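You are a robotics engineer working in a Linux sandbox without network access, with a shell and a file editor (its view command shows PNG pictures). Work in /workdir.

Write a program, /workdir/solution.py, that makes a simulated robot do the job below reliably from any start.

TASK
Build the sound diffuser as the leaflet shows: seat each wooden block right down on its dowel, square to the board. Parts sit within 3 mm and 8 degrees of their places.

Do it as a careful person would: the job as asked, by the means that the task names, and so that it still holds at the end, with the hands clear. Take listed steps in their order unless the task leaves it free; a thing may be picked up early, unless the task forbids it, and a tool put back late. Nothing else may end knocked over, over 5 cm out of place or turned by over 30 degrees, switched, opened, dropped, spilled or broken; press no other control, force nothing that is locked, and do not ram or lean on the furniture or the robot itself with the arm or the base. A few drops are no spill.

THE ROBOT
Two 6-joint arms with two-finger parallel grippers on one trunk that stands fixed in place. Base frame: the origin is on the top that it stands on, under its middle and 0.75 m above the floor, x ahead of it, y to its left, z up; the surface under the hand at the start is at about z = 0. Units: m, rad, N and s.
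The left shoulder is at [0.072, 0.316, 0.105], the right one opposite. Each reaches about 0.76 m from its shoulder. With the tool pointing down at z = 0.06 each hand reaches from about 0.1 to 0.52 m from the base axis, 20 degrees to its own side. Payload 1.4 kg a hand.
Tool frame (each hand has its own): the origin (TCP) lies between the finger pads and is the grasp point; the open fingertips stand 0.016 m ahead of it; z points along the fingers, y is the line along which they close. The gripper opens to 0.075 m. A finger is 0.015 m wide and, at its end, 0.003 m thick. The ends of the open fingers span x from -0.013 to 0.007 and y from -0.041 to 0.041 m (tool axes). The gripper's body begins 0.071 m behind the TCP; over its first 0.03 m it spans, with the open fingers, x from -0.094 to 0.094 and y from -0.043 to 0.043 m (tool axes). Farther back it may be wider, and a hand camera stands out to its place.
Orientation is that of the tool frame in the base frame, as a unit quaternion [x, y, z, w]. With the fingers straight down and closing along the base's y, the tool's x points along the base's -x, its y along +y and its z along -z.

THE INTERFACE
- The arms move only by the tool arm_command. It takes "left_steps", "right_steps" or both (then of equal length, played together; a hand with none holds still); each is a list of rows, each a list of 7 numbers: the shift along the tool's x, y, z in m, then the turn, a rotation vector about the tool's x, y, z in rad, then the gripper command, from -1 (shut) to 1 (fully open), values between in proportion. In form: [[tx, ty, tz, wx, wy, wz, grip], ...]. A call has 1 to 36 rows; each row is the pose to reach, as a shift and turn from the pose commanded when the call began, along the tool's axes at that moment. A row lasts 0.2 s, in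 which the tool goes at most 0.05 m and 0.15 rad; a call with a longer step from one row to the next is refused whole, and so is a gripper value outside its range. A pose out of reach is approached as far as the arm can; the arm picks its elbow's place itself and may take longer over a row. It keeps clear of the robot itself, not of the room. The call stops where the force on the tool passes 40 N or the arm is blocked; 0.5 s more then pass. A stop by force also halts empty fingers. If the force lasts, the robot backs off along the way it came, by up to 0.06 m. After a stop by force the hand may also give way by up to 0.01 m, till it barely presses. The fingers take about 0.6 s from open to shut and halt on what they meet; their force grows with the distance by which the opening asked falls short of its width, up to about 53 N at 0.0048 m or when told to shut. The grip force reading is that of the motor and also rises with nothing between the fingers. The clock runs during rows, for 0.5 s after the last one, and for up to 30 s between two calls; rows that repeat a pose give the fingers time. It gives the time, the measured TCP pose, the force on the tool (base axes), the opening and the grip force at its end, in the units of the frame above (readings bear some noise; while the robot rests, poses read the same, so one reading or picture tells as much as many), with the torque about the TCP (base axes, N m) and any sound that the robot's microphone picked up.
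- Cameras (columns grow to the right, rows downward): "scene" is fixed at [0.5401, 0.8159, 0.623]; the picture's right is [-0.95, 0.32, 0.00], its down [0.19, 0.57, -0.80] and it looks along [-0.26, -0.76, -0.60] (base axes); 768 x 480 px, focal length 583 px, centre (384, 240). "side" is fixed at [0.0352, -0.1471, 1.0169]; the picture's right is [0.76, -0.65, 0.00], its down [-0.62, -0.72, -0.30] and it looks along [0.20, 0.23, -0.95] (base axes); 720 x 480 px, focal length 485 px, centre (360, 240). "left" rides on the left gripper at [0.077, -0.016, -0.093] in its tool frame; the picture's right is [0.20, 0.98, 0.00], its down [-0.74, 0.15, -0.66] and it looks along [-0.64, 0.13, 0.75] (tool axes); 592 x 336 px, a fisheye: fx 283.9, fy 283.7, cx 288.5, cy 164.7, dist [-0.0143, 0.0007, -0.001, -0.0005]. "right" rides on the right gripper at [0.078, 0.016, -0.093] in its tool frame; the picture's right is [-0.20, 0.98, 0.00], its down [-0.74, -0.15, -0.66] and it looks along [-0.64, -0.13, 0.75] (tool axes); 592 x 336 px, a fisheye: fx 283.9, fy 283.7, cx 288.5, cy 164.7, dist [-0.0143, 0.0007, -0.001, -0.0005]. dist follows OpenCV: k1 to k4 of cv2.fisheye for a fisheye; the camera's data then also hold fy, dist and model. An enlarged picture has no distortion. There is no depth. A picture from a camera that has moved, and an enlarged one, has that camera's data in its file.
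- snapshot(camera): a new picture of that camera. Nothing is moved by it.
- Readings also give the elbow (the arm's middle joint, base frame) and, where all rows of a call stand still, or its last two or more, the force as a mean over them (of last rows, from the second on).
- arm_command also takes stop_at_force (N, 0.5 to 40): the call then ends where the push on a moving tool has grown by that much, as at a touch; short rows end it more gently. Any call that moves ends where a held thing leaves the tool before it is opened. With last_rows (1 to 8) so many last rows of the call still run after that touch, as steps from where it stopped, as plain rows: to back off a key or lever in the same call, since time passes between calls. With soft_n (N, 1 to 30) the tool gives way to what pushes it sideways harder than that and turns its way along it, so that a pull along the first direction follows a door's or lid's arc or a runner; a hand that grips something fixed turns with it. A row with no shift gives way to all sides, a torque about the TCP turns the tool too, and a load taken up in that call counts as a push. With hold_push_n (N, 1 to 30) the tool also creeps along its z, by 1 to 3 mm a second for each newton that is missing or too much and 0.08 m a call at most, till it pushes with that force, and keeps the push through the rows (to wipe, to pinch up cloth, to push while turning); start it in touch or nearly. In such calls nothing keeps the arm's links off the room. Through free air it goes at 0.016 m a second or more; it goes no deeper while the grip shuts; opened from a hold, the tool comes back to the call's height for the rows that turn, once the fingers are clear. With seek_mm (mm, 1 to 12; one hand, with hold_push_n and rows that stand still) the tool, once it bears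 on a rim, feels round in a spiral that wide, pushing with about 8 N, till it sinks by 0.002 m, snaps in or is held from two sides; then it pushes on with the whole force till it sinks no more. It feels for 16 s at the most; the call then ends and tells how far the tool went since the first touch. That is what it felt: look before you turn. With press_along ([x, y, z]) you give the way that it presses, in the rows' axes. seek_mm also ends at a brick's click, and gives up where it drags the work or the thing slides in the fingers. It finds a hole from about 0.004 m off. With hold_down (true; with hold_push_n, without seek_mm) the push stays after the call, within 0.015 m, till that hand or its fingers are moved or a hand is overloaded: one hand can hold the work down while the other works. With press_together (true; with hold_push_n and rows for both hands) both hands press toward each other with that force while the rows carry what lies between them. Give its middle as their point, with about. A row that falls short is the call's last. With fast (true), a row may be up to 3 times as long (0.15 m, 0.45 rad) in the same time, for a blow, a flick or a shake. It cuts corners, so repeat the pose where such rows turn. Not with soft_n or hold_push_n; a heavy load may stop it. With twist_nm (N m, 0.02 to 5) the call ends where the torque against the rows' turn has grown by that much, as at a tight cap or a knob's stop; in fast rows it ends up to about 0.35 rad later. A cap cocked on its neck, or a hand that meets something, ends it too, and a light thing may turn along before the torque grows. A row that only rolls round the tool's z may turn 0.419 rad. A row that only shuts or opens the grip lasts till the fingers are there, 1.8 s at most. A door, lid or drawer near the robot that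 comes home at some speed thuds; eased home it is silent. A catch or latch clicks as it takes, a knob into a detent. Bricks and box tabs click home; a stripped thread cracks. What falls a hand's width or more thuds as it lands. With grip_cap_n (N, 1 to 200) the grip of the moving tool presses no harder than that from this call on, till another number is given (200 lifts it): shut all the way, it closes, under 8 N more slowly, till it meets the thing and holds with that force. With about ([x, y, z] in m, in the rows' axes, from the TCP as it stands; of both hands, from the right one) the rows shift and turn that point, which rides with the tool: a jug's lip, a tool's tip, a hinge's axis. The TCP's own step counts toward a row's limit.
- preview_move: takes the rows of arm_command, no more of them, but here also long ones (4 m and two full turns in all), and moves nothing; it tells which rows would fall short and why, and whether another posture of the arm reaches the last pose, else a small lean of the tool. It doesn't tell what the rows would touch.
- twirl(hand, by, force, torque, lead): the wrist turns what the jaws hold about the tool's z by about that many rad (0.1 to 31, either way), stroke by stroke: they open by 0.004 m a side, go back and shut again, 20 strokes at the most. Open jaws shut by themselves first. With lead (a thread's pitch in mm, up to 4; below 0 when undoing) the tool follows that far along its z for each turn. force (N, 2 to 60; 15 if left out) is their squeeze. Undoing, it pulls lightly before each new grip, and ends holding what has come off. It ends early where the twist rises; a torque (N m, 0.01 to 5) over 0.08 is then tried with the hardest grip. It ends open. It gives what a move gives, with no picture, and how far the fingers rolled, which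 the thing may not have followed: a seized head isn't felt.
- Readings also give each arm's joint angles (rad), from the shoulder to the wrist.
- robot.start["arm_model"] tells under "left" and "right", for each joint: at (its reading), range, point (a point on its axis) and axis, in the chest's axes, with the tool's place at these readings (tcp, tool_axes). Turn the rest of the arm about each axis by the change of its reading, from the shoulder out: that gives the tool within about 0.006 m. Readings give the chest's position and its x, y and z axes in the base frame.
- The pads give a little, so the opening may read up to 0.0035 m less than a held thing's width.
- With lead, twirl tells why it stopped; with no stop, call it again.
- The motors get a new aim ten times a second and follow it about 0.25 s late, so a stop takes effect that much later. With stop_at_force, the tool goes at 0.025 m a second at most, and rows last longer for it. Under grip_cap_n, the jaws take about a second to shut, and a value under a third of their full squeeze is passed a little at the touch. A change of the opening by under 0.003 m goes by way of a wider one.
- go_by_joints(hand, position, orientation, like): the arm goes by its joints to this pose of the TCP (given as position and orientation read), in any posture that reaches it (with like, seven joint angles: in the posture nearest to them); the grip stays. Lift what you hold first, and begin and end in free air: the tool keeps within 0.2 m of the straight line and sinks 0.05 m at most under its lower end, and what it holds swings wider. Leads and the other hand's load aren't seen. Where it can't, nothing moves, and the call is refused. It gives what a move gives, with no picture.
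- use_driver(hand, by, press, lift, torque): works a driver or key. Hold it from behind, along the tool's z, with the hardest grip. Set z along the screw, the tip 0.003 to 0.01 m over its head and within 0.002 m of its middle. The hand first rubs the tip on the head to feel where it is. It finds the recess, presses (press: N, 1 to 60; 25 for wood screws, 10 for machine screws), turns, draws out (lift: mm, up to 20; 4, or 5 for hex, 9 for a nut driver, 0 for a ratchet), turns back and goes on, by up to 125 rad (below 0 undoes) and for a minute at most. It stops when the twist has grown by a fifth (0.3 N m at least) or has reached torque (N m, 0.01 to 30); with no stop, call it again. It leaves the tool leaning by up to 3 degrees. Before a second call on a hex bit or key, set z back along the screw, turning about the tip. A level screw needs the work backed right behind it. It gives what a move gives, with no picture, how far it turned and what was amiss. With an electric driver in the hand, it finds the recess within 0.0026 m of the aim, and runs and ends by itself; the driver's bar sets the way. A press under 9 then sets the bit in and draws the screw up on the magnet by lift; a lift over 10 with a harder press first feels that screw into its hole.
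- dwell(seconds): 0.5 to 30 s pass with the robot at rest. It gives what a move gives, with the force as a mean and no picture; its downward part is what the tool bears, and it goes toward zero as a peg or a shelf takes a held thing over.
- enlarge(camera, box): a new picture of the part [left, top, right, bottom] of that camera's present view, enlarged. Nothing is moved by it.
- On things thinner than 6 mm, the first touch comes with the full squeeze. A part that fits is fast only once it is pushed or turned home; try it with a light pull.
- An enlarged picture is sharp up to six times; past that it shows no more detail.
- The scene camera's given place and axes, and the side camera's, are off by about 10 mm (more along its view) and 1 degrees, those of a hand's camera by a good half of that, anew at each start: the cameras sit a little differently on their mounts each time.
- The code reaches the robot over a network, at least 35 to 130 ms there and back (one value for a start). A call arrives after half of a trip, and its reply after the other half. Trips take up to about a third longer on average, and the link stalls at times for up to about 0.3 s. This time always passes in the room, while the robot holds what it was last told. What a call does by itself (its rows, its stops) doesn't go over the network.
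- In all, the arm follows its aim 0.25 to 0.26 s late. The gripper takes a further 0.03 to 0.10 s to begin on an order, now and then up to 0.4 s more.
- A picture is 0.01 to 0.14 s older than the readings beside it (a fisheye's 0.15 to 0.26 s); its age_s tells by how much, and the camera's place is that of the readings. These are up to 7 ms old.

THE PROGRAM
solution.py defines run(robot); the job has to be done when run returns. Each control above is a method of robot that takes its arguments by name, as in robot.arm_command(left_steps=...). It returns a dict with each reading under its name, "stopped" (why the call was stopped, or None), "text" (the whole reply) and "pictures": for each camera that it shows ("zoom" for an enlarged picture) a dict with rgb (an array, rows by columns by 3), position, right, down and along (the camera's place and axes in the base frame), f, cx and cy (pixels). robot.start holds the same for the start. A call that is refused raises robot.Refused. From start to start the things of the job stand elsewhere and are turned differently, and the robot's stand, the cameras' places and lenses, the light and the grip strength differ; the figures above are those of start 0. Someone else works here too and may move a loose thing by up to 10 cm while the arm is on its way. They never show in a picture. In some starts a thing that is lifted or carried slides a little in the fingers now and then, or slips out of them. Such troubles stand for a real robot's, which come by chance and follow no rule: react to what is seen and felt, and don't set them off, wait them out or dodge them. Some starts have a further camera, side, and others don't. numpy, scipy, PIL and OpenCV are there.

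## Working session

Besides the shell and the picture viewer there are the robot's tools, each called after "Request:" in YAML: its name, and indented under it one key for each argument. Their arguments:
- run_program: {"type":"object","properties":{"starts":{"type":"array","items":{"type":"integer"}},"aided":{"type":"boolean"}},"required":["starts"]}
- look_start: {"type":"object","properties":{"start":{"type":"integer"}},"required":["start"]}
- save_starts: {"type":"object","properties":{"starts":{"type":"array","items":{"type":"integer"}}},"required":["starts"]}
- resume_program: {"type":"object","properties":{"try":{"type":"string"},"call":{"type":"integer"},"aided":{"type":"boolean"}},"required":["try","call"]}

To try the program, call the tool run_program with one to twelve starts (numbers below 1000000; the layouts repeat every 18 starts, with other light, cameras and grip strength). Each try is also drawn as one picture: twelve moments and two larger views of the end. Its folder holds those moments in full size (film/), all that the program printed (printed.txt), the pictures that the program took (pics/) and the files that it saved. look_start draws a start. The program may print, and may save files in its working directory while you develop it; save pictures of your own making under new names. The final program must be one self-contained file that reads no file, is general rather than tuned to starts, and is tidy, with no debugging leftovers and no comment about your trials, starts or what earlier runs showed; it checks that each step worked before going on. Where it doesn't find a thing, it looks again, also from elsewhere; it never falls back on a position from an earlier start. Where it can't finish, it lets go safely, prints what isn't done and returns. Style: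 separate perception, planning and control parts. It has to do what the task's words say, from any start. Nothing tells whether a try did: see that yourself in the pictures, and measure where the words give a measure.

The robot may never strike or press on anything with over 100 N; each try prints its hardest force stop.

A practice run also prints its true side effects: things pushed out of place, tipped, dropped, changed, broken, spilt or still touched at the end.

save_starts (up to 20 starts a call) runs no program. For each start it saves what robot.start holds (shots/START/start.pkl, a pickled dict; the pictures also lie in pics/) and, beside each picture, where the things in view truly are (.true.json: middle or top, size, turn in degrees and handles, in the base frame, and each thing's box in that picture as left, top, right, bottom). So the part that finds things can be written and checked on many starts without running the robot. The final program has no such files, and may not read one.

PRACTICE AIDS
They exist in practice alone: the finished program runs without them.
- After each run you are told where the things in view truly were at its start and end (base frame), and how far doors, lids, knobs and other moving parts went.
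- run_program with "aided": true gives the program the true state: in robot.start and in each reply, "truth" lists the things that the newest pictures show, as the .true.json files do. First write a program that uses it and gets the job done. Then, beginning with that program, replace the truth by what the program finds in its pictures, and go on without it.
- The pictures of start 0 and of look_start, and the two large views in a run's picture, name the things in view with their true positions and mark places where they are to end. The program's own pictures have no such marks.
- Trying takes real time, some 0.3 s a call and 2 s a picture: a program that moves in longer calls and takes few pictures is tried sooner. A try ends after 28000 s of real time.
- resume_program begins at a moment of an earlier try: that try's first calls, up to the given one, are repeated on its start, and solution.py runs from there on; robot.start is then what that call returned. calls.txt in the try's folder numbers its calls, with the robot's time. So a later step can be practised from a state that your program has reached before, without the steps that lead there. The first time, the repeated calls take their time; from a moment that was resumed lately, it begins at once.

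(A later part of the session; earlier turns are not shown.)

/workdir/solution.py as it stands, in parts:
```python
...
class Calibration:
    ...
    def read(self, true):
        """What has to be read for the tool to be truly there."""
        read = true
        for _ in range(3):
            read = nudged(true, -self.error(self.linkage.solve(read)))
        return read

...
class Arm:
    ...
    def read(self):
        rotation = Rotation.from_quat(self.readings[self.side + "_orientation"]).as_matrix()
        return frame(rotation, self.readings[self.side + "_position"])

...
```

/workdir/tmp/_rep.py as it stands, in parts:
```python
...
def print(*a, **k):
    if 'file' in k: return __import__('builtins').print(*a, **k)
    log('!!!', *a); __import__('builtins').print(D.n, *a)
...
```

Request:
run_program:
  starts: [132,133,134,135,136,137,138,139,141,142,143,176]

```text
start 132: the program ran to its end; ended at 750 s after 460 calls; force stops 0; side effects: none; picture: runs/049_start132/film.png
truly, at the start (base frame, m): short wooden block middle [0.22, -0.229, 0.015], turned 64.0 degrees; short wooden block middle [0.305, 0.386, 0.015], turned -13.0 degrees; short wooden block middle [0.159, 0.159, 0.015], turned -109.0 degrees; medium wooden block middle [0.346, -0.082, 0.028], turned -80.0 degrees; medium wooden block middle [0.264, 0.319, 0.028], turned -68.0 degrees; medium wooden block middle [0.434, -0.201, 0.028], turned -87.0 degrees; long wooden block middle [0.221, -0.057, 0.04], turned 151.0 degrees; long wooden block middle [0.408, 0.239, 0.04], turned -131.0 degrees; long wooden block middle [0.346, -0.166, 0.04], turned -59.0 degrees; long wooden block middle [0.314, 0.252, 0.04], turned -80.0 degrees; longest wooden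 block middle [0.486, 0.254, 0.053], turned -98.0 degrees; longest wooden block middle [0.412, 0.353, 0.053], turned -92.0 degrees; longest wooden block middle [0.451, -0.092, 0.053], turned -100.0 degrees; body sleeve middle [0.45, -0.295, 0.032], turned -90.0 degrees; head grille middle [0.41, -0.385, 0.035], turned -90.0 degrees; trim ring middle [0.31, -0.295, 0.005], turned -90.0 degrees
truly, at the end (base frame, m): short wooden block middle [0.349, 0.059, 0.033], turned -180.0 degrees; short wooden block middle [0.391, 0.101, 0.033], turned -90.0 degrees; short wooden block middle [0.308, 0.142, 0.033], turned 0.0 degrees; medium wooden block middle [0.349, 0.142, 0.046], turned 0.0 degrees; medium wooden block middle [0.432, 0.101, 0.046], turned 0.0 degrees; medium wooden block middle [0.308, 0.018, 0.046], turned -90.0 degrees; long wooden block middle [0.432, 0.142, 0.058], turned -180.0 degrees; long wooden block middle [0.391, 0.059, 0.058], turned -90.0 degrees; long wooden block middle [0.349, 0.018, 0.058], turned -90.0 degrees; long wooden block middle [0.308, 0.101, 0.058], turned 0.0 degrees; longest wooden block middle [0.35, 0.101, 0.071], turned -90.0 degrees; longest wooden block middle [0.432, 0.059, 0.071], turned -89.0 degrees; longest wooden block middle [0.391, 0.018, 0.071], turned -180.0 degrees; microphone chassis on its stand middle [0.38, -0.52, 0.056], turned -90.0 degrees; transformer can middle [0.28, -0.385, 0.015], turned -90.0 degrees; red tape gun middle [0.164, 0.754, 0.029], turned 10.0 degrees
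the short block is not where it was
All thirteen blocks are seated.

start 133: the program ran to its end; ended at 624 s after 387 calls; force stops 0; side effects: none; picture: runs/049_start133/film.png
truly, at the start (base frame, m): short wooden block middle [0.171, -0.08, 0.015], turned -66.0 degrees; short wooden block middle [0.168, 0.403, 0.015], turned -95.0 degrees; short wooden block middle [0.246, 0.395, 0.015], turned -104.0 degrees; medium wooden block middle [0.27, 0.037, 0.028], turned -79.0 degrees; medium wooden block middle [0.333, 0.529, 0.028], turned -106.0 degrees; medium wooden block middle [0.356, 0.0, 0.028], turned 116.0 degrees; long wooden block middle [0.177, 0.062, 0.04], turned -53.0 degrees; long wooden block middle [0.455, 0.38, 0.04], turned -88.0 degrees; long wooden block middle [0.3, -0.072, 0.04], turned -118.0 degrees; long wooden block middle [0.328, 0.326, 0.04], turned -72.0 degrees; longest wooden block middle [0.537, 0.412, 0.053], turned -71.0 degrees; longest wooden block middle [0.341, 0.414, 0.053], turned -101.0 degrees; longest wooden block middle [0.443, 0.037, 0.053], turned 117.0 degrees; head grille middle [0.41, -0.285, 0.035], turned -90.0 degrees; body sleeve middle [0.45, -0.195, 0.032], turned -90.0 degrees; transformer can middle [0.28, -0.285, 0.015], turned -90.0 degrees
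truly, at the end (base frame, m): short wooden block middle [0.391, 0.201, 0.033], turned 90.0 degrees; short wooden block middle [0.349, 0.159, 0.033], turned 90.0 degrees; short wooden block middle [0.308, 0.242, 0.033], turned -90.0 degrees; medium wooden block middle [0.432, 0.201, 0.046], turned -90.0 degrees; medium wooden block middle [0.308, 0.118, 0.046], turned -90.0 degrees; medium wooden block middle [0.349, 0.242, 0.046], turned 180.0 degrees; long wooden block middle [0.432, 0.242, 0.058], turned 0.0 degrees; long wooden block middle [0.308, 0.201, 0.058], turned -90.0 degrees; long wooden block middle [0.391, 0.159, 0.058], turned -90.0 degrees; long wooden block middle [0.349, 0.118, 0.058], turned -90.0 degrees; longest wooden block middle [0.432, 0.159, 0.071], turned -90.0 degrees; longest wooden block middle [0.391, 0.118, 0.071], turned 180.0 degrees; longest wooden block middle [0.349, 0.201, 0.071], turned -179.0 degrees; microphone chassis on its stand middle [0.38, -0.42, 0.056], turned -90.0 degrees; transformer can middle [0.28, -0.285, 0.015], turned -90.0 degrees; head grille middle [0.41, -0.285, 0.035], turned -90.0 degrees
All thirteen blocks are seated.

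start 134: the program ran to its end; ended at 706 s after 408 calls; force stops 0; side effects: none; picture: runs/049_start134/film.png
truly, at the start (base frame, m): short wooden block middle [0.191, -0.057, 0.015], turned 96.0 degrees; short wooden block middle [0.183, 0.283, 0.015], turned -58.0 degrees; short wooden block middle [0.258, 0.321, 0.015], turned -120.0 degrees; medium wooden block middle [0.422, -0.059, 0.028], turned -128.0 degrees; medium wooden block middle [0.3, 0.468, 0.028], turned -47.0 degrees; medium wooden block middle [0.466, -0.149, 0.028], turned -71.0 degrees; long wooden block middle [0.13, 0.065, 0.04], turned -103.0 degrees; long wooden block middle [0.415, 0.313, 0.04], turned -96.0 degrees; long wooden block middle [0.347, -0.125, 0.04], turned -15.0 degrees; long wooden block middle [0.348, 0.34, 0.04], turned -95.0 degrees; longest wooden block middle [0.474, 0.307, 0.053], turned -89.0 degrees; longest wooden block middle [0.461, 0.429, 0.053], turned -125.0 degrees; longest wooden block middle [0.497, -0.054, 0.053], turned 104.0 degrees; head grille middle [0.41, -0.335, 0.035], turned -90.0 degrees; body sleeve middle [0.45, -0.245, 0.032], turned -90.0 degrees; trim ring middle [0.31, -0.245, 0.005], turned -90.0 degrees
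truly, at the end (base frame, m): short wooden block middle [0.349, 0.109, 0.033], turned 180.0 degrees; short wooden block middle [0.308, 0.192, 0.033], turned 179.0 degrees; short wooden block middle [0.391, 0.151, 0.033], turned 90.0 degrees; medium wooden block middle [0.432, 0.151, 0.046], turned -90.0 degrees; medium wooden block middle [0.349, 0.192, 0.046], turned -90.0 degrees; medium wooden block middle [0.308, 0.068, 0.046], turned -90.0 degrees; long wooden block middle [0.432, 0.192, 0.058], turned -90.0 degrees; long wooden block middle [0.391, 0.109, 0.058], turned -90.0 degrees; long wooden block middle [0.349, 0.068, 0.058], turned -90.0 degrees; long wooden block middle [0.308, 0.151, 0.058], turned 180.0 degrees; longest wooden block middle [0.432, 0.109, 0.071], turned -90.0 degrees; longest wooden block middle [0.349, 0.151, 0.071], turned 180.0 degrees; longest wooden block middle [0.391, 0.068, 0.071], turned 90.0 degrees; microphone chassis on its stand middle [0.38, -0.47, 0.056], turned -90.0 degrees; transformer can middle [0.28, -0.335, 0.015], turned -90.0 degrees; head grille middle [0.41, -0.335, 0.035], turned -90.0 degrees
the medium block is not where it was
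All thirteen blocks are seated.

start 135: the program ran to its end; ended at 657 s after 388 calls; force stops 0; side effects: none; picture: runs/049_start135/film.png
truly, at the start (base frame, m): short wooden block middle [0.169, -0.141, 0.015], turned 166.0 degrees; short wooden block middle [0.345, 0.301, 0.015], turned -50.0 degrees; short wooden block middle [0.225, 0.324, 0.015], turned -74.0 degrees; medium wooden block middle [0.234, 0.032, 0.028], turned -99.0 degrees; medium wooden block middle [0.338, 0.375, 0.028], turned 19.0 degrees; medium wooden block middle [0.369, -0.122, 0.028], turned -59.0 degrees; long wooden block middle [0.138, 0.082, 0.04], turned -32.0 degrees; long wooden block middle [0.419, 0.316, 0.04], turned -86.0 degrees; long wooden block middle [0.255, -0.06, 0.04], turned 164.0 degrees; long wooden block middle [0.211, 0.202, 0.04], turned -87.0 degrees; longest wooden block middle [0.502, 0.342, 0.053], turned -168.0 degrees; longest wooden block middle [0.507, 0.405, 0.053], turned 87.0 degrees; longest wooden block middle [0.443, -0.052, 0.053], turned -169.0 degrees; head grille middle [0.41, -0.335, 0.035], turned -90.0 degrees; body sleeve middle [0.45, -0.245, 0.032], turned -90.0 degrees; trim ring middle [0.31, -0.245, 0.005], turned -90.0 degrees
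truly, at the end (base frame, m): short wooden block middle [0.349, 0.109, 0.033], turned 180.0 degrees; short wooden block middle [0.391, 0.151, 0.033], turned -1.0 degrees; short wooden block middle [0.308, 0.192, 0.033], turned -90.0 degrees; medium wooden block middle [0.433, 0.151, 0.046], turned 0.0 degrees; medium wooden block middle [0.349, 0.192, 0.046], turned -1.0 degrees; medium wooden block middle [0.308, 0.068, 0.046], turned -90.0 degrees; long wooden block middle [0.391, 0.109, 0.058], turned 90.0 degrees; long wooden block middle [0.308, 0.151, 0.058], turned -90.0 degrees; long wooden block middle [0.432, 0.192, 0.058], turned -90.0 degrees; long wooden block middle [0.349, 0.068, 0.058], turned -90.0 degrees; longest wooden block middle [0.433, 0.109, 0.071], turned -180.0 degrees; longest wooden block middle [0.349, 0.151, 0.071], turned 90.0 degrees; longest wooden block middle [0.391, 0.068, 0.071], turned -90.0 degrees; microphone chassis on its stand middle [0.38, -0.47, 0.056], turned -90.0 degrees; transformer can middle [0.28, -0.335, 0.015], turned -90.0 degrees; head grille middle [0.41, -0.335, 0.035], turned -90.0 degrees
All thirteen blocks are seated.

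start 136: the program ran to its end; ended at 930 s after 526 calls; force stops 0; side effects: none; picture: runs/049_start136/film.png
truly, at the start (base frame, m): short wooden block middle [0.119, -0.149, 0.015], turned -64.0 degrees; short wooden block middle [0.18, 0.246, 0.015], turned -53.0 degrees; short wooden block middle [0.208, 0.128, 0.015], turned -10.0 degrees; medium wooden block middle [0.334, -0.086, 0.028], turned -76.0 degrees; medium wooden block middle [0.342, 0.349, 0.028], turned -98.0 degrees; medium wooden block middle [0.354, -0.219, 0.028], turned -101.0 degrees; long wooden block middle [0.237, -0.091, 0.04], turned 49.0 degrees; long wooden block middle [0.416, 0.241, 0.04], turned -119.0 degrees; long wooden block middle [0.345, -0.154, 0.04], turned -83.0 degrees; long wooden block middle [0.325, 0.238, 0.04], turned -89.0 degrees; longest wooden block middle [0.546, 0.267, 0.053], turned -63.0 degrees; longest wooden block middle [0.464, 0.32, 0.053], turned -70.0 degrees; longest wooden block middle [0.441, -0.094, 0.053], turned -83.0 degrees; body sleeve middle [0.45, -0.295, 0.032], turned -90.0 degrees; head grille middle [0.41, -0.385, 0.035], turned -90.0 degrees; trim ring middle [0.31, -0.295, 0.005], turned -90.0 degrees
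truly, at the end (base frame, m): short wooden block middle [0.349, 0.059, 0.033], turned -90.0 degrees; short wooden block middle [0.308, 0.142, 0.033], turned -178.0 degrees; short wooden block middle [0.391, 0.101, 0.033], turned 0.0 degrees; medium wooden block middle [0.432, 0.101, 0.046], turned 0.0 degrees; medium wooden block middle [0.349, 0.142, 0.046], turned -180.0 degrees; medium wooden block middle [0.308, 0.018, 0.046], turned -180.0 degrees; long wooden block middle [0.308, 0.101, 0.058], turned 90.0 degrees; long wooden block middle [0.432, 0.142, 0.058], turned 90.0 degrees; long wooden block middle [0.349, 0.018, 0.058], turned 0.0 degrees; long wooden block middle [0.391, 0.059, 0.058], turned -90.0 degrees; longest wooden block middle [0.432, 0.059, 0.071], turned -90.0 degrees; longest wooden block middle [0.349, 0.101, 0.071], turned -90.0 degrees; longest wooden block middle [0.391, 0.018, 0.071], turned -90.0 degrees; microphone chassis on its stand middle [0.38, -0.52, 0.056], turned -90.0 degrees; transformer can middle [0.28, -0.385, 0.015], turned -90.0 degrees; red tape gun middle [0.164, 0.754, 0.029], turned 10.0 degrees
the medium block left the right hand
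the medium block left the right hand
the long block left the right hand
All thirteen blocks are seated.

start 137: the program ran to its end; ended at 709 s after 425 calls; force stops 0; side effects: none; picture: runs/049_start137/film.png
truly, at the start (base frame, m): short wooden block middle [0.159, -0.136, 0.015], turned 143.0 degrees; short wooden block middle [0.15, 0.27, 0.015], turned -44.0 degrees; short wooden block middle [0.251, 0.227, 0.015], turned -116.0 degrees; medium wooden block middle [0.209, -0.039, 0.028], turned -96.0 degrees; medium wooden block middle [0.174, 0.367, 0.028], turned 139.0 degrees; medium wooden block middle [0.435, -0.171, 0.028], turned -111.0 degrees; long wooden block middle [0.198, 0.041, 0.04], turned 37.0 degrees; long wooden block middle [0.447, 0.278, 0.04], turned -82.0 degrees; long wooden block middle [0.241, -0.208, 0.04], turned 160.0 degrees; long wooden block middle [0.377, 0.219, 0.04], turned -103.0 degrees; longest wooden block middle [0.514, 0.279, 0.053], turned -108.0 degrees; longest wooden block middle [0.475, 0.389, 0.053], turned 77.0 degrees; longest wooden block middle [0.415, -0.064, 0.053], turned 165.0 degrees; body sleeve middle [0.45, -0.295, 0.032], turned -90.0 degrees; head grille middle [0.41, -0.385, 0.035], turned -90.0 degrees; trim ring middle [0.31, -0.295, 0.005], turned -90.0 degrees
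truly, at the end (base frame, m): short wooden block middle [0.349, 0.059, 0.033], turned -179.0 degrees; short wooden block middle [0.308, 0.142, 0.033], turned -90.0 degrees; short wooden block middle [0.391, 0.101, 0.033], turned 0.0 degrees; medium wooden block middle [0.432, 0.101, 0.046], turned 1.0 degrees; medium wooden block middle [0.349, 0.142, 0.046], turned -180.0 degrees; medium wooden block middle [0.308, 0.018, 0.046], turned 0.0 degrees; long wooden block middle [0.432, 0.142, 0.058], turned 91.0 degrees; long wooden block middle [0.308, 0.101, 0.058], turned -90.0 degrees; long wooden block middle [0.349, 0.018, 0.058], turned 90.0 degrees; long wooden block middle [0.391, 0.059, 0.058], turned -89.0 degrees; longest wooden block middle [0.432, 0.059, 0.071], turned -89.0 degrees; longest wooden block middle [0.349, 0.101, 0.071], turned 91.0 degrees; longest wooden block middle [0.391, 0.018, 0.071], turned 179.0 degrees; microphone chassis on its stand middle [0.38, -0.52, 0.056], turned -90.0 degrees; transformer can middle [0.28, -0.385, 0.015], turned -90.0 degrees; head grille middle [0.41, -0.385, 0.035], turned -90.0 degrees
there is no free way for the left arm
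All thirteen blocks are seated.

start 138: the program ran to its end; ended at 666 s after 404 calls; force stops 0; side effects: none; picture: runs/049_start138/film.png
truly, at the start (base frame, m): short wooden block middle [0.1, -0.086, 0.015], turned 93.0 degrees; short wooden block middle [0.193, 0.324, 0.015], turned -63.0 degrees; short wooden block middle [0.168, 0.143, 0.015], turned -45.0 degrees; medium wooden block middle [0.351, -0.075, 0.028], turned -90.0 degrees; medium wooden block middle [0.334, 0.305, 0.028], turned 96.0 degrees; medium wooden block middle [0.453, -0.188, 0.028], turned -49.0 degrees; long wooden block middle [0.171, 0.0, 0.04], turned -92.0 degrees; long wooden block middle [0.41, 0.28, 0.04], turned -121.0 degrees; long wooden block middle [0.323, -0.204, 0.04], turned 15.0 degrees; long wooden block middle [0.335, 0.234, 0.04], turned -67.0 degrees; longest wooden block middle [0.569, 0.285, 0.053], turned -51.0 degrees; longest wooden block middle [0.399, 0.388, 0.053], turned 140.0 degrees; longest wooden block middle [0.428, -0.089, 0.053], turned 60.0 degrees; body sleeve middle [0.45, -0.295, 0.032], turned -90.0 degrees; head grille middle [0.41, -0.385, 0.035], turned -90.0 degrees; trim ring middle [0.31, -0.295, 0.005], turned -90.0 degrees
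truly, at the end (base frame, m): short wooden block middle [0.391, 0.101, 0.033], turned -179.0 degrees; short wooden block middle [0.349, 0.059, 0.033], turned -90.0 degrees; short wooden block middle [0.308, 0.142, 0.033], turned 0.0 degrees; medium wooden block middle [0.432, 0.101, 0.046], turned -89.0 degrees; medium wooden block middle [0.349, 0.142, 0.046], turned -1.0 degrees; medium wooden block middle [0.308, 0.018, 0.046], turned 0.0 degrees; long wooden block middle [0.391, 0.059, 0.058], turned 0.0 degrees; long wooden block middle [0.308, 0.101, 0.058], turned -179.0 degrees; long wooden block middle [0.349, 0.018, 0.058], turned 0.0 degrees; long wooden block middle [0.432, 0.142, 0.058], turned -180.0 degrees; longest wooden block middle [0.349, 0.101, 0.071], turned -89.0 degrees; longest wooden block middle [0.432, 0.059, 0.071], turned 89.0 degrees; longest wooden block middle [0.391, 0.018, 0.071], turned 90.0 degrees; microphone chassis on its stand middle [0.38, -0.52, 0.056], turned -90.0 degrees; transformer can middle [0.28, -0.385, 0.015], turned -90.0 degrees; head grille middle [0.41, -0.385, 0.035], turned -90.0 degrees
All thirteen blocks are seated.

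start 139: the program ran to its end; ended at 767 s after 443 calls; force stops 0; side effects: none; picture: runs/049_start139/film.png
truly, at the start (base frame, m): short wooden block middle [0.071, -0.161, 0.015], turned 160.0 degrees; short wooden block middle [0.063, 0.145, 0.015], turned -89.0 degrees; short wooden block middle [0.156, 0.113, 0.015], turned -121.0 degrees; medium wooden block middle [0.277, -0.121, 0.028], turned -118.0 degrees; medium wooden block middle [0.263, 0.248, 0.028], turned -86.0 degrees; medium wooden block middle [0.388, -0.193, 0.028], turned -82.0 degrees; long wooden block middle [0.156, -0.143, 0.04], turned 15.0 degrees; long wooden block middle [0.347, 0.206, 0.04], turned -90.0 degrees; long wooden block middle [0.259, -0.252, 0.04], turned -15.0 degrees; long wooden block middle [0.268, 0.186, 0.04], turned -89.0 degrees; longest wooden block middle [0.435, 0.256, 0.053], turned -93.0 degrees; longest wooden block middle [0.305, 0.337, 0.053], turned 177.0 degrees; longest wooden block middle [0.394, -0.129, 0.053], turned -74.0 degrees; body sleeve middle [0.4, -0.345, 0.032], turned -90.0 degrees; head grille middle [0.36, -0.435, 0.035], turned -90.0 degrees; trim ring middle [0.26, -0.345, 0.005], turned -90.0 degrees
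truly, at the end (base frame, m): short wooden block middle [0.299, 0.009, 0.033], turned -180.0 degrees; short wooden block middle [0.258, 0.092, 0.033], turned -90.0 degrees; short wooden block middle [0.341, 0.051, 0.033], turned 90.0 degrees; medium wooden block middle [0.382, 0.051, 0.046], turned -180.0 degrees; medium wooden block middle [0.299, 0.092, 0.046], turned 0.0 degrees; medium wooden block middle [0.258, -0.032, 0.046], turned 1.0 degrees; long wooden block middle [0.299, -0.032, 0.058], turned 1.0 degrees; long wooden block middle [0.341, 0.009, 0.058], turned -90.0 degrees; long wooden block middle [0.258, 0.051, 0.058], turned -90.0 degrees; long wooden block middle [0.382, 0.092, 0.058], turned 180.0 degrees; longest wooden block middle [0.341, -0.032, 0.071], turned -91.0 degrees; longest wooden block middle [0.299, 0.051, 0.071], turned -180.0 degrees; longest wooden block middle [0.382, 0.009, 0.071], turned -90.0 degrees; microphone chassis on its stand middle [0.33, -0.57, 0.056], turned -90.0 degrees; transformer can middle [0.23, -0.435, 0.015], turned -90.0 degrees; address label middle [0.335, 0.76, 0.075], turned -90.0 degrees
there is no free way for the left arm
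there is no free way for the right arm
All thirteen blocks are seated.

start 141: the program ran to its end; ended at 708 s after 408 calls; force stops 0; side effects: none; picture: runs/049_start141/film.png
truly, at the start (base frame, m): short wooden block middle [0.242, -0.391, 0.015], turned -155.0 degrees; short wooden block middle [0.128, 0.088, 0.015], turned -49.0 degrees; short wooden block middle [0.286, 0.055, 0.015], turned -107.0 degrees; medium wooden block middle [0.296, -0.282, 0.028], turned -86.0 degrees; medium wooden block middle [0.319, 0.257, 0.028], turned -59.0 degrees; medium wooden block middle [0.35, -0.422, 0.028], turned -70.0 degrees; long wooden block middle [0.206, -0.232, 0.04], turned 13.0 degrees; long wooden block middle [0.403, 0.067, 0.04], turned -93.0 degrees; long wooden block middle [0.335, -0.352, 0.04], turned -74.0 degrees; long wooden block middle [0.199, -0.024, 0.04], turned -107.0 degrees; longest wooden block middle [0.493, 0.083, 0.053], turned 71.0 degrees; longest wooden block middle [0.422, 0.165, 0.053], turned -118.0 degrees; longest wooden block middle [0.414, -0.287, 0.053], turned 42.0 degrees; diffuser back board middle [0.37, -0.12, 0.017], turned -90.0 degrees; body sleeve middle [0.45, -0.495, 0.032], turned -90.0 degrees; trim ring middle [0.31, -0.495, 0.005], turned -90.0 degrees
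truly, at the end (base frame, m): short wooden block middle [0.349, -0.141, 0.033], turned 180.0 degrees; short wooden block middle [0.308, -0.058, 0.033], turned 90.0 degrees; short wooden block middle [0.391, -0.099, 0.033], turned 0.0 degrees; medium wooden block middle [0.432, -0.099, 0.046], turned 180.0 degrees; medium wooden block middle [0.349, -0.058, 0.046], turned -90.0 degrees; medium wooden block middle [0.308, -0.182, 0.046], turned 0.0 degrees; long wooden block middle [0.308, -0.099, 0.058], turned -90.0 degrees; long wooden block middle [0.432, -0.058, 0.058], turned -90.0 degrees; long wooden block middle [0.349, -0.182, 0.058], turned -90.0 degrees; long wooden block middle [0.391, -0.141, 0.058], turned 180.0 degrees; longest wooden block middle [0.349, -0.099, 0.071], turned 0.0 degrees; longest wooden block middle [0.432, -0.141, 0.071], turned 179.0 degrees; longest wooden block middle [0.391, -0.182, 0.071], turned 0.0 degrees; red tape gun middle [0.164, 0.554, 0.029], turned 10.0 degrees; transformer can middle [0.28, -0.585, 0.015], turned -90.0 degrees; trim ring middle [0.31, -0.495, 0.005], turned -90.0 degrees
truly, parts that move: brown carton right top flap turns from 90 (shut) to 0 (open) degrees: -0 at the start, -0 to -0 on the way, -0 at the end
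All thirteen blocks are seated.

start 142: the program ran to its end; ended at 705 s after 437 calls; force stops 0; side effects: none; picture: runs/049_start142/film.png
truly, at the start (base frame, m): short wooden block middle [0.252, -0.205, 0.015], turned -65.0 degrees; short wooden block middle [0.17, 0.212, 0.015], turned -67.0 degrees; short wooden block middle [0.244, 0.303, 0.015], turned -105.0 degrees; medium wooden block middle [0.358, -0.102, 0.028], turned -110.0 degrees; medium wooden block middle [0.317, 0.382, 0.028], turned 149.0 degrees; medium wooden block middle [0.434, -0.165, 0.028], turned 170.0 degrees; long wooden block middle [0.168, 0.012, 0.04], turned 102.0 degrees; long wooden block middle [0.404, 0.261, 0.04], turned -111.0 degrees; long wooden block middle [0.259, -0.122, 0.04], turned -100.0 degrees; long wooden block middle [0.32, 0.26, 0.04], turned -62.0 degrees; longest wooden block middle [0.482, 0.256, 0.053], turned 53.0 degrees; longest wooden block middle [0.467, 0.329, 0.053], turned -66.0 degrees; longest wooden block middle [0.428, -0.075, 0.053], turned -100.0 degrees; body sleeve middle [0.45, -0.295, 0.032], turned -90.0 degrees; head grille middle [0.41, -0.385, 0.035], turned -90.0 degrees; trim ring middle [0.31, -0.295, 0.005], turned -90.0 degrees
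truly, at the end (base frame, m): short wooden block middle [0.349, 0.059, 0.033], turned 0.0 degrees; short wooden block middle [0.308, 0.142, 0.033], turned 180.0 degrees; short wooden block middle [0.391, 0.101, 0.033], turned -180.0 degrees; medium wooden block middle [0.432, 0.101, 0.046], turned -90.0 degrees; medium wooden block middle [0.349, 0.142, 0.046], turned 90.0 degrees; medium wooden block middle [0.308, 0.018, 0.046], turned 90.0 degrees; long wooden block middle [0.391, 0.059, 0.058], turned 180.0 degrees; long wooden block middle [0.432, 0.142, 0.058], turned -180.0 degrees; long wooden block middle [0.349, 0.018, 0.058], turned 0.0 degrees; long wooden block middle [0.308, 0.101, 0.058], turned -91.0 degrees; longest wooden block middle [0.432, 0.059, 0.071], turned 0.0 degrees; longest wooden block middle [0.349, 0.101, 0.071], turned -90.0 degrees; longest wooden block middle [0.391, 0.018, 0.071], turned -180.0 degrees; microphone chassis on its stand middle [0.38, -0.52, 0.056], turned -90.0 degrees; transformer can middle [0.28, -0.385, 0.015], turned -90.0 degrees; red tape gun middle [0.164, 0.754, 0.029], turned 10.0 degrees
All thirteen blocks are seated.

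start 143: the program ran to its end; ended at 819 s after 459 calls; force stops 0; side effects: none; picture: runs/049_start143/film.png
truly, at the start (base frame, m): short wooden block middle [0.35, -0.249, 0.015], turned -86.0 degrees; short wooden block middle [0.262, 0.264, 0.015], turned -44.0 degrees; short wooden block middle [0.159, 0.119, 0.015], turned -112.0 degrees; medium wooden block middle [0.231, -0.188, 0.028], turned -70.0 degrees; medium wooden block middle [0.329, 0.255, 0.028], turned -85.0 degrees; medium wooden block middle [0.449, -0.313, 0.028], turned -73.0 degrees; long wooden block middle [0.137, -0.03, 0.04], turned -95.0 degrees; long wooden block middle [0.424, 0.15, 0.04], turned -75.0 degrees; long wooden block middle [0.28, -0.264, 0.04], turned 87.0 degrees; long wooden block middle [0.351, 0.141, 0.04], turned -77.0 degrees; longest wooden block middle [0.495, 0.195, 0.053], turned -102.0 degrees; longest wooden block middle [0.426, 0.216, 0.053], turned -66.0 degrees; longest wooden block middle [0.414, -0.209, 0.053], turned -60.0 degrees; body sleeve middle [0.45, -0.395, 0.032], turned -90.0 degrees; trim ring middle [0.31, -0.395, 0.005], turned -90.0 degrees; head grille middle [0.41, -0.485, 0.035], turned -90.0 degrees
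truly, at the end (base frame, m): short wooden block middle [0.349, -0.041, 0.033], turned 0.0 degrees; short wooden block middle [0.391, 0.001, 0.033], turned -90.0 degrees; short wooden block middle [0.308, 0.042, 0.033], turned 0.0 degrees; medium wooden block middle [0.432, 0.001, 0.046], turned 0.0 degrees; medium wooden block middle [0.349, 0.042, 0.046], turned -90.0 degrees; medium wooden block middle [0.308, -0.082, 0.046], turned 0.0 degrees; long wooden block middle [0.391, -0.041, 0.058], turned 180.0 degrees; long wooden block middle [0.308, 0.001, 0.058], turned 0.0 degrees; long wooden block middle [0.349, -0.082, 0.058], turned -90.0 degrees; long wooden block middle [0.432, 0.042, 0.058], turned 180.0 degrees; longest wooden block middle [0.349, 0.001, 0.071], turned -91.0 degrees; longest wooden block middle [0.432, -0.041, 0.071], turned -90.0 degrees; longest wooden block middle [0.391, -0.082, 0.071], turned 0.0 degrees; transformer can middle [0.28, -0.485, 0.015], turned -90.0 degrees; red tape gun middle [0.164, 0.654, 0.029], turned 10.0 degrees; address label middle [0.385, 0.71, 0.075], turned -90.0 degrees
All thirteen blocks are seated.

start 176: the program ran to its end; ended at 684 s after 416 calls; force stops 0; side effects: none; picture: runs/049_start176/film.png
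truly, at the start (base frame, m): short wooden block middle [0.17, -0.216, 0.015], turned 89.0 degrees; short wooden block middle [0.175, 0.266, 0.015], turned -76.0 degrees; short wooden block middle [0.243, 0.267, 0.015], turned -96.0 degrees; medium wooden block middle [0.294, -0.102, 0.028], turned -114.0 degrees; medium wooden block middle [0.334, 0.431, 0.028], turned -58.0 degrees; medium wooden block middle [0.297, -0.191, 0.028], turned -21.0 degrees; long wooden block middle [0.227, -0.089, 0.04], turned 71.0 degrees; long wooden block middle [0.473, 0.235, 0.04], turned -87.0 degrees; long wooden block middle [0.405, -0.074, 0.04], turned -119.0 degrees; long wooden block middle [0.337, 0.263, 0.04], turned -115.0 degrees; longest wooden block middle [0.476, 0.3, 0.053], turned -66.0 degrees; longest wooden block middle [0.396, 0.363, 0.053], turned -73.0 degrees; longest wooden block middle [0.472, -0.1, 0.053], turned 90.0 degrees; body sleeve middle [0.45, -0.295, 0.032], turned -90.0 degrees; head grille middle [0.41, -0.385, 0.035], turned -90.0 degrees; trim ring middle [0.31, -0.295, 0.005], turned -90.0 degrees
truly, at the end (base frame, m): short wooden block middle [0.349, 0.059, 0.033], turned 178.0 degrees; short wooden block middle [0.308, 0.142, 0.033], turned 0.0 degrees; short wooden block middle [0.391, 0.101, 0.033], turned 180.0 degrees; medium wooden block middle [0.349, 0.142, 0.046], turned -90.0 degrees; medium wooden block middle [0.432, 0.101, 0.046], turned -90.0 degrees; medium wooden block middle [0.308, 0.018, 0.046], turned -90.0 degrees; long wooden block middle [0.349, 0.018, 0.058], turned 180.0 degrees; long wooden block middle [0.391, 0.059, 0.058], turned 0.0 degrees; long wooden block middle [0.308, 0.101, 0.058], turned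 0.0 degrees; long wooden block middle [0.432, 0.142, 0.058], turned 90.0 degrees; longest wooden block middle [0.349, 0.101, 0.071], turned -90.0 degrees; longest wooden block middle [0.432, 0.059, 0.071], turned -90.0 degrees; longest wooden block middle [0.391, 0.018, 0.071], turned 90.0 degrees; microphone chassis on its stand middle [0.38, -0.52, 0.056], turned -90.0 degrees; transformer can middle [0.28, -0.385, 0.015], turned -90.0 degrees; head grille middle [0.41, -0.385, 0.035], turned -90.0 degrees
All thirteen blocks are seated.
```

```bash
cd /workdir && md5sum solution.py tmp/final_v3.py && python -c "import ast;ast.parse(open('solution.py').read());print('ok')" && ls runs | tail -15 && for d in runs/049_*; do echo "== $d"; tail -8 $d/printed.txt; done
```

```text
1afcf780432234a51a2cefdffee63167  solution.py
1afcf780432234a51a2cefdffee63167  tmp/final_v3.py
ok
048_start122
048_start140
048_start158
049_start132
049_start133
049_start134
049_start135
049_start136
049_start137
049_start138
049_start139
049_start141
049_start142
049_start143
049_start176
== runs/049_start132
the short block is not where it was
All thirteen blocks are seated.
== runs/049_start133
All thirteen blocks are seated.
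== runs/049_start134
the medium block is not where it was
All thirteen blocks are seated.
== runs/049_start135
All thirteen blocks are seated.
== runs/049_start136
the medium block left the right hand
the medium block left the right hand
the long block left the right hand
All thirteen blocks are seated.
== runs/049_start137
there is no free way for the left arm
All thirteen blocks are seated.
== runs/049_start138
All thirteen blocks are seated.
== runs/049_start139
there is no free way for the left arm
there is no free way for the right arm
All thirteen blocks are seated.
== runs/049_start141
All thirteen blocks are seated.
== runs/049_start142
All thirteen blocks are seated.
== runs/049_start143
All thirteen blocks are seated.
== runs/049_start176
All thirteen blocks are seated.
```

View /workdir/runs/049_start136/film.png

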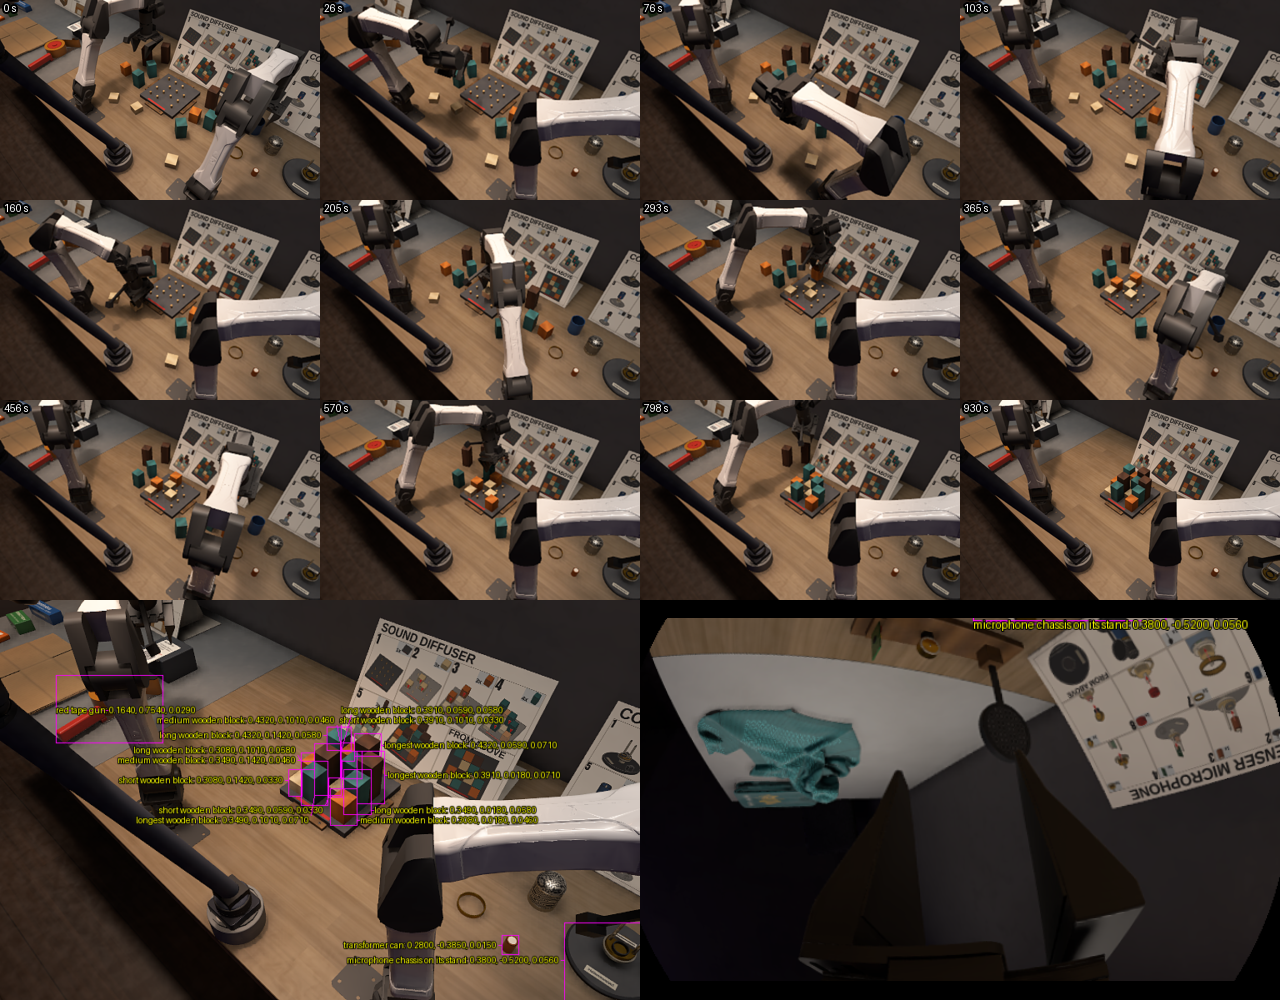

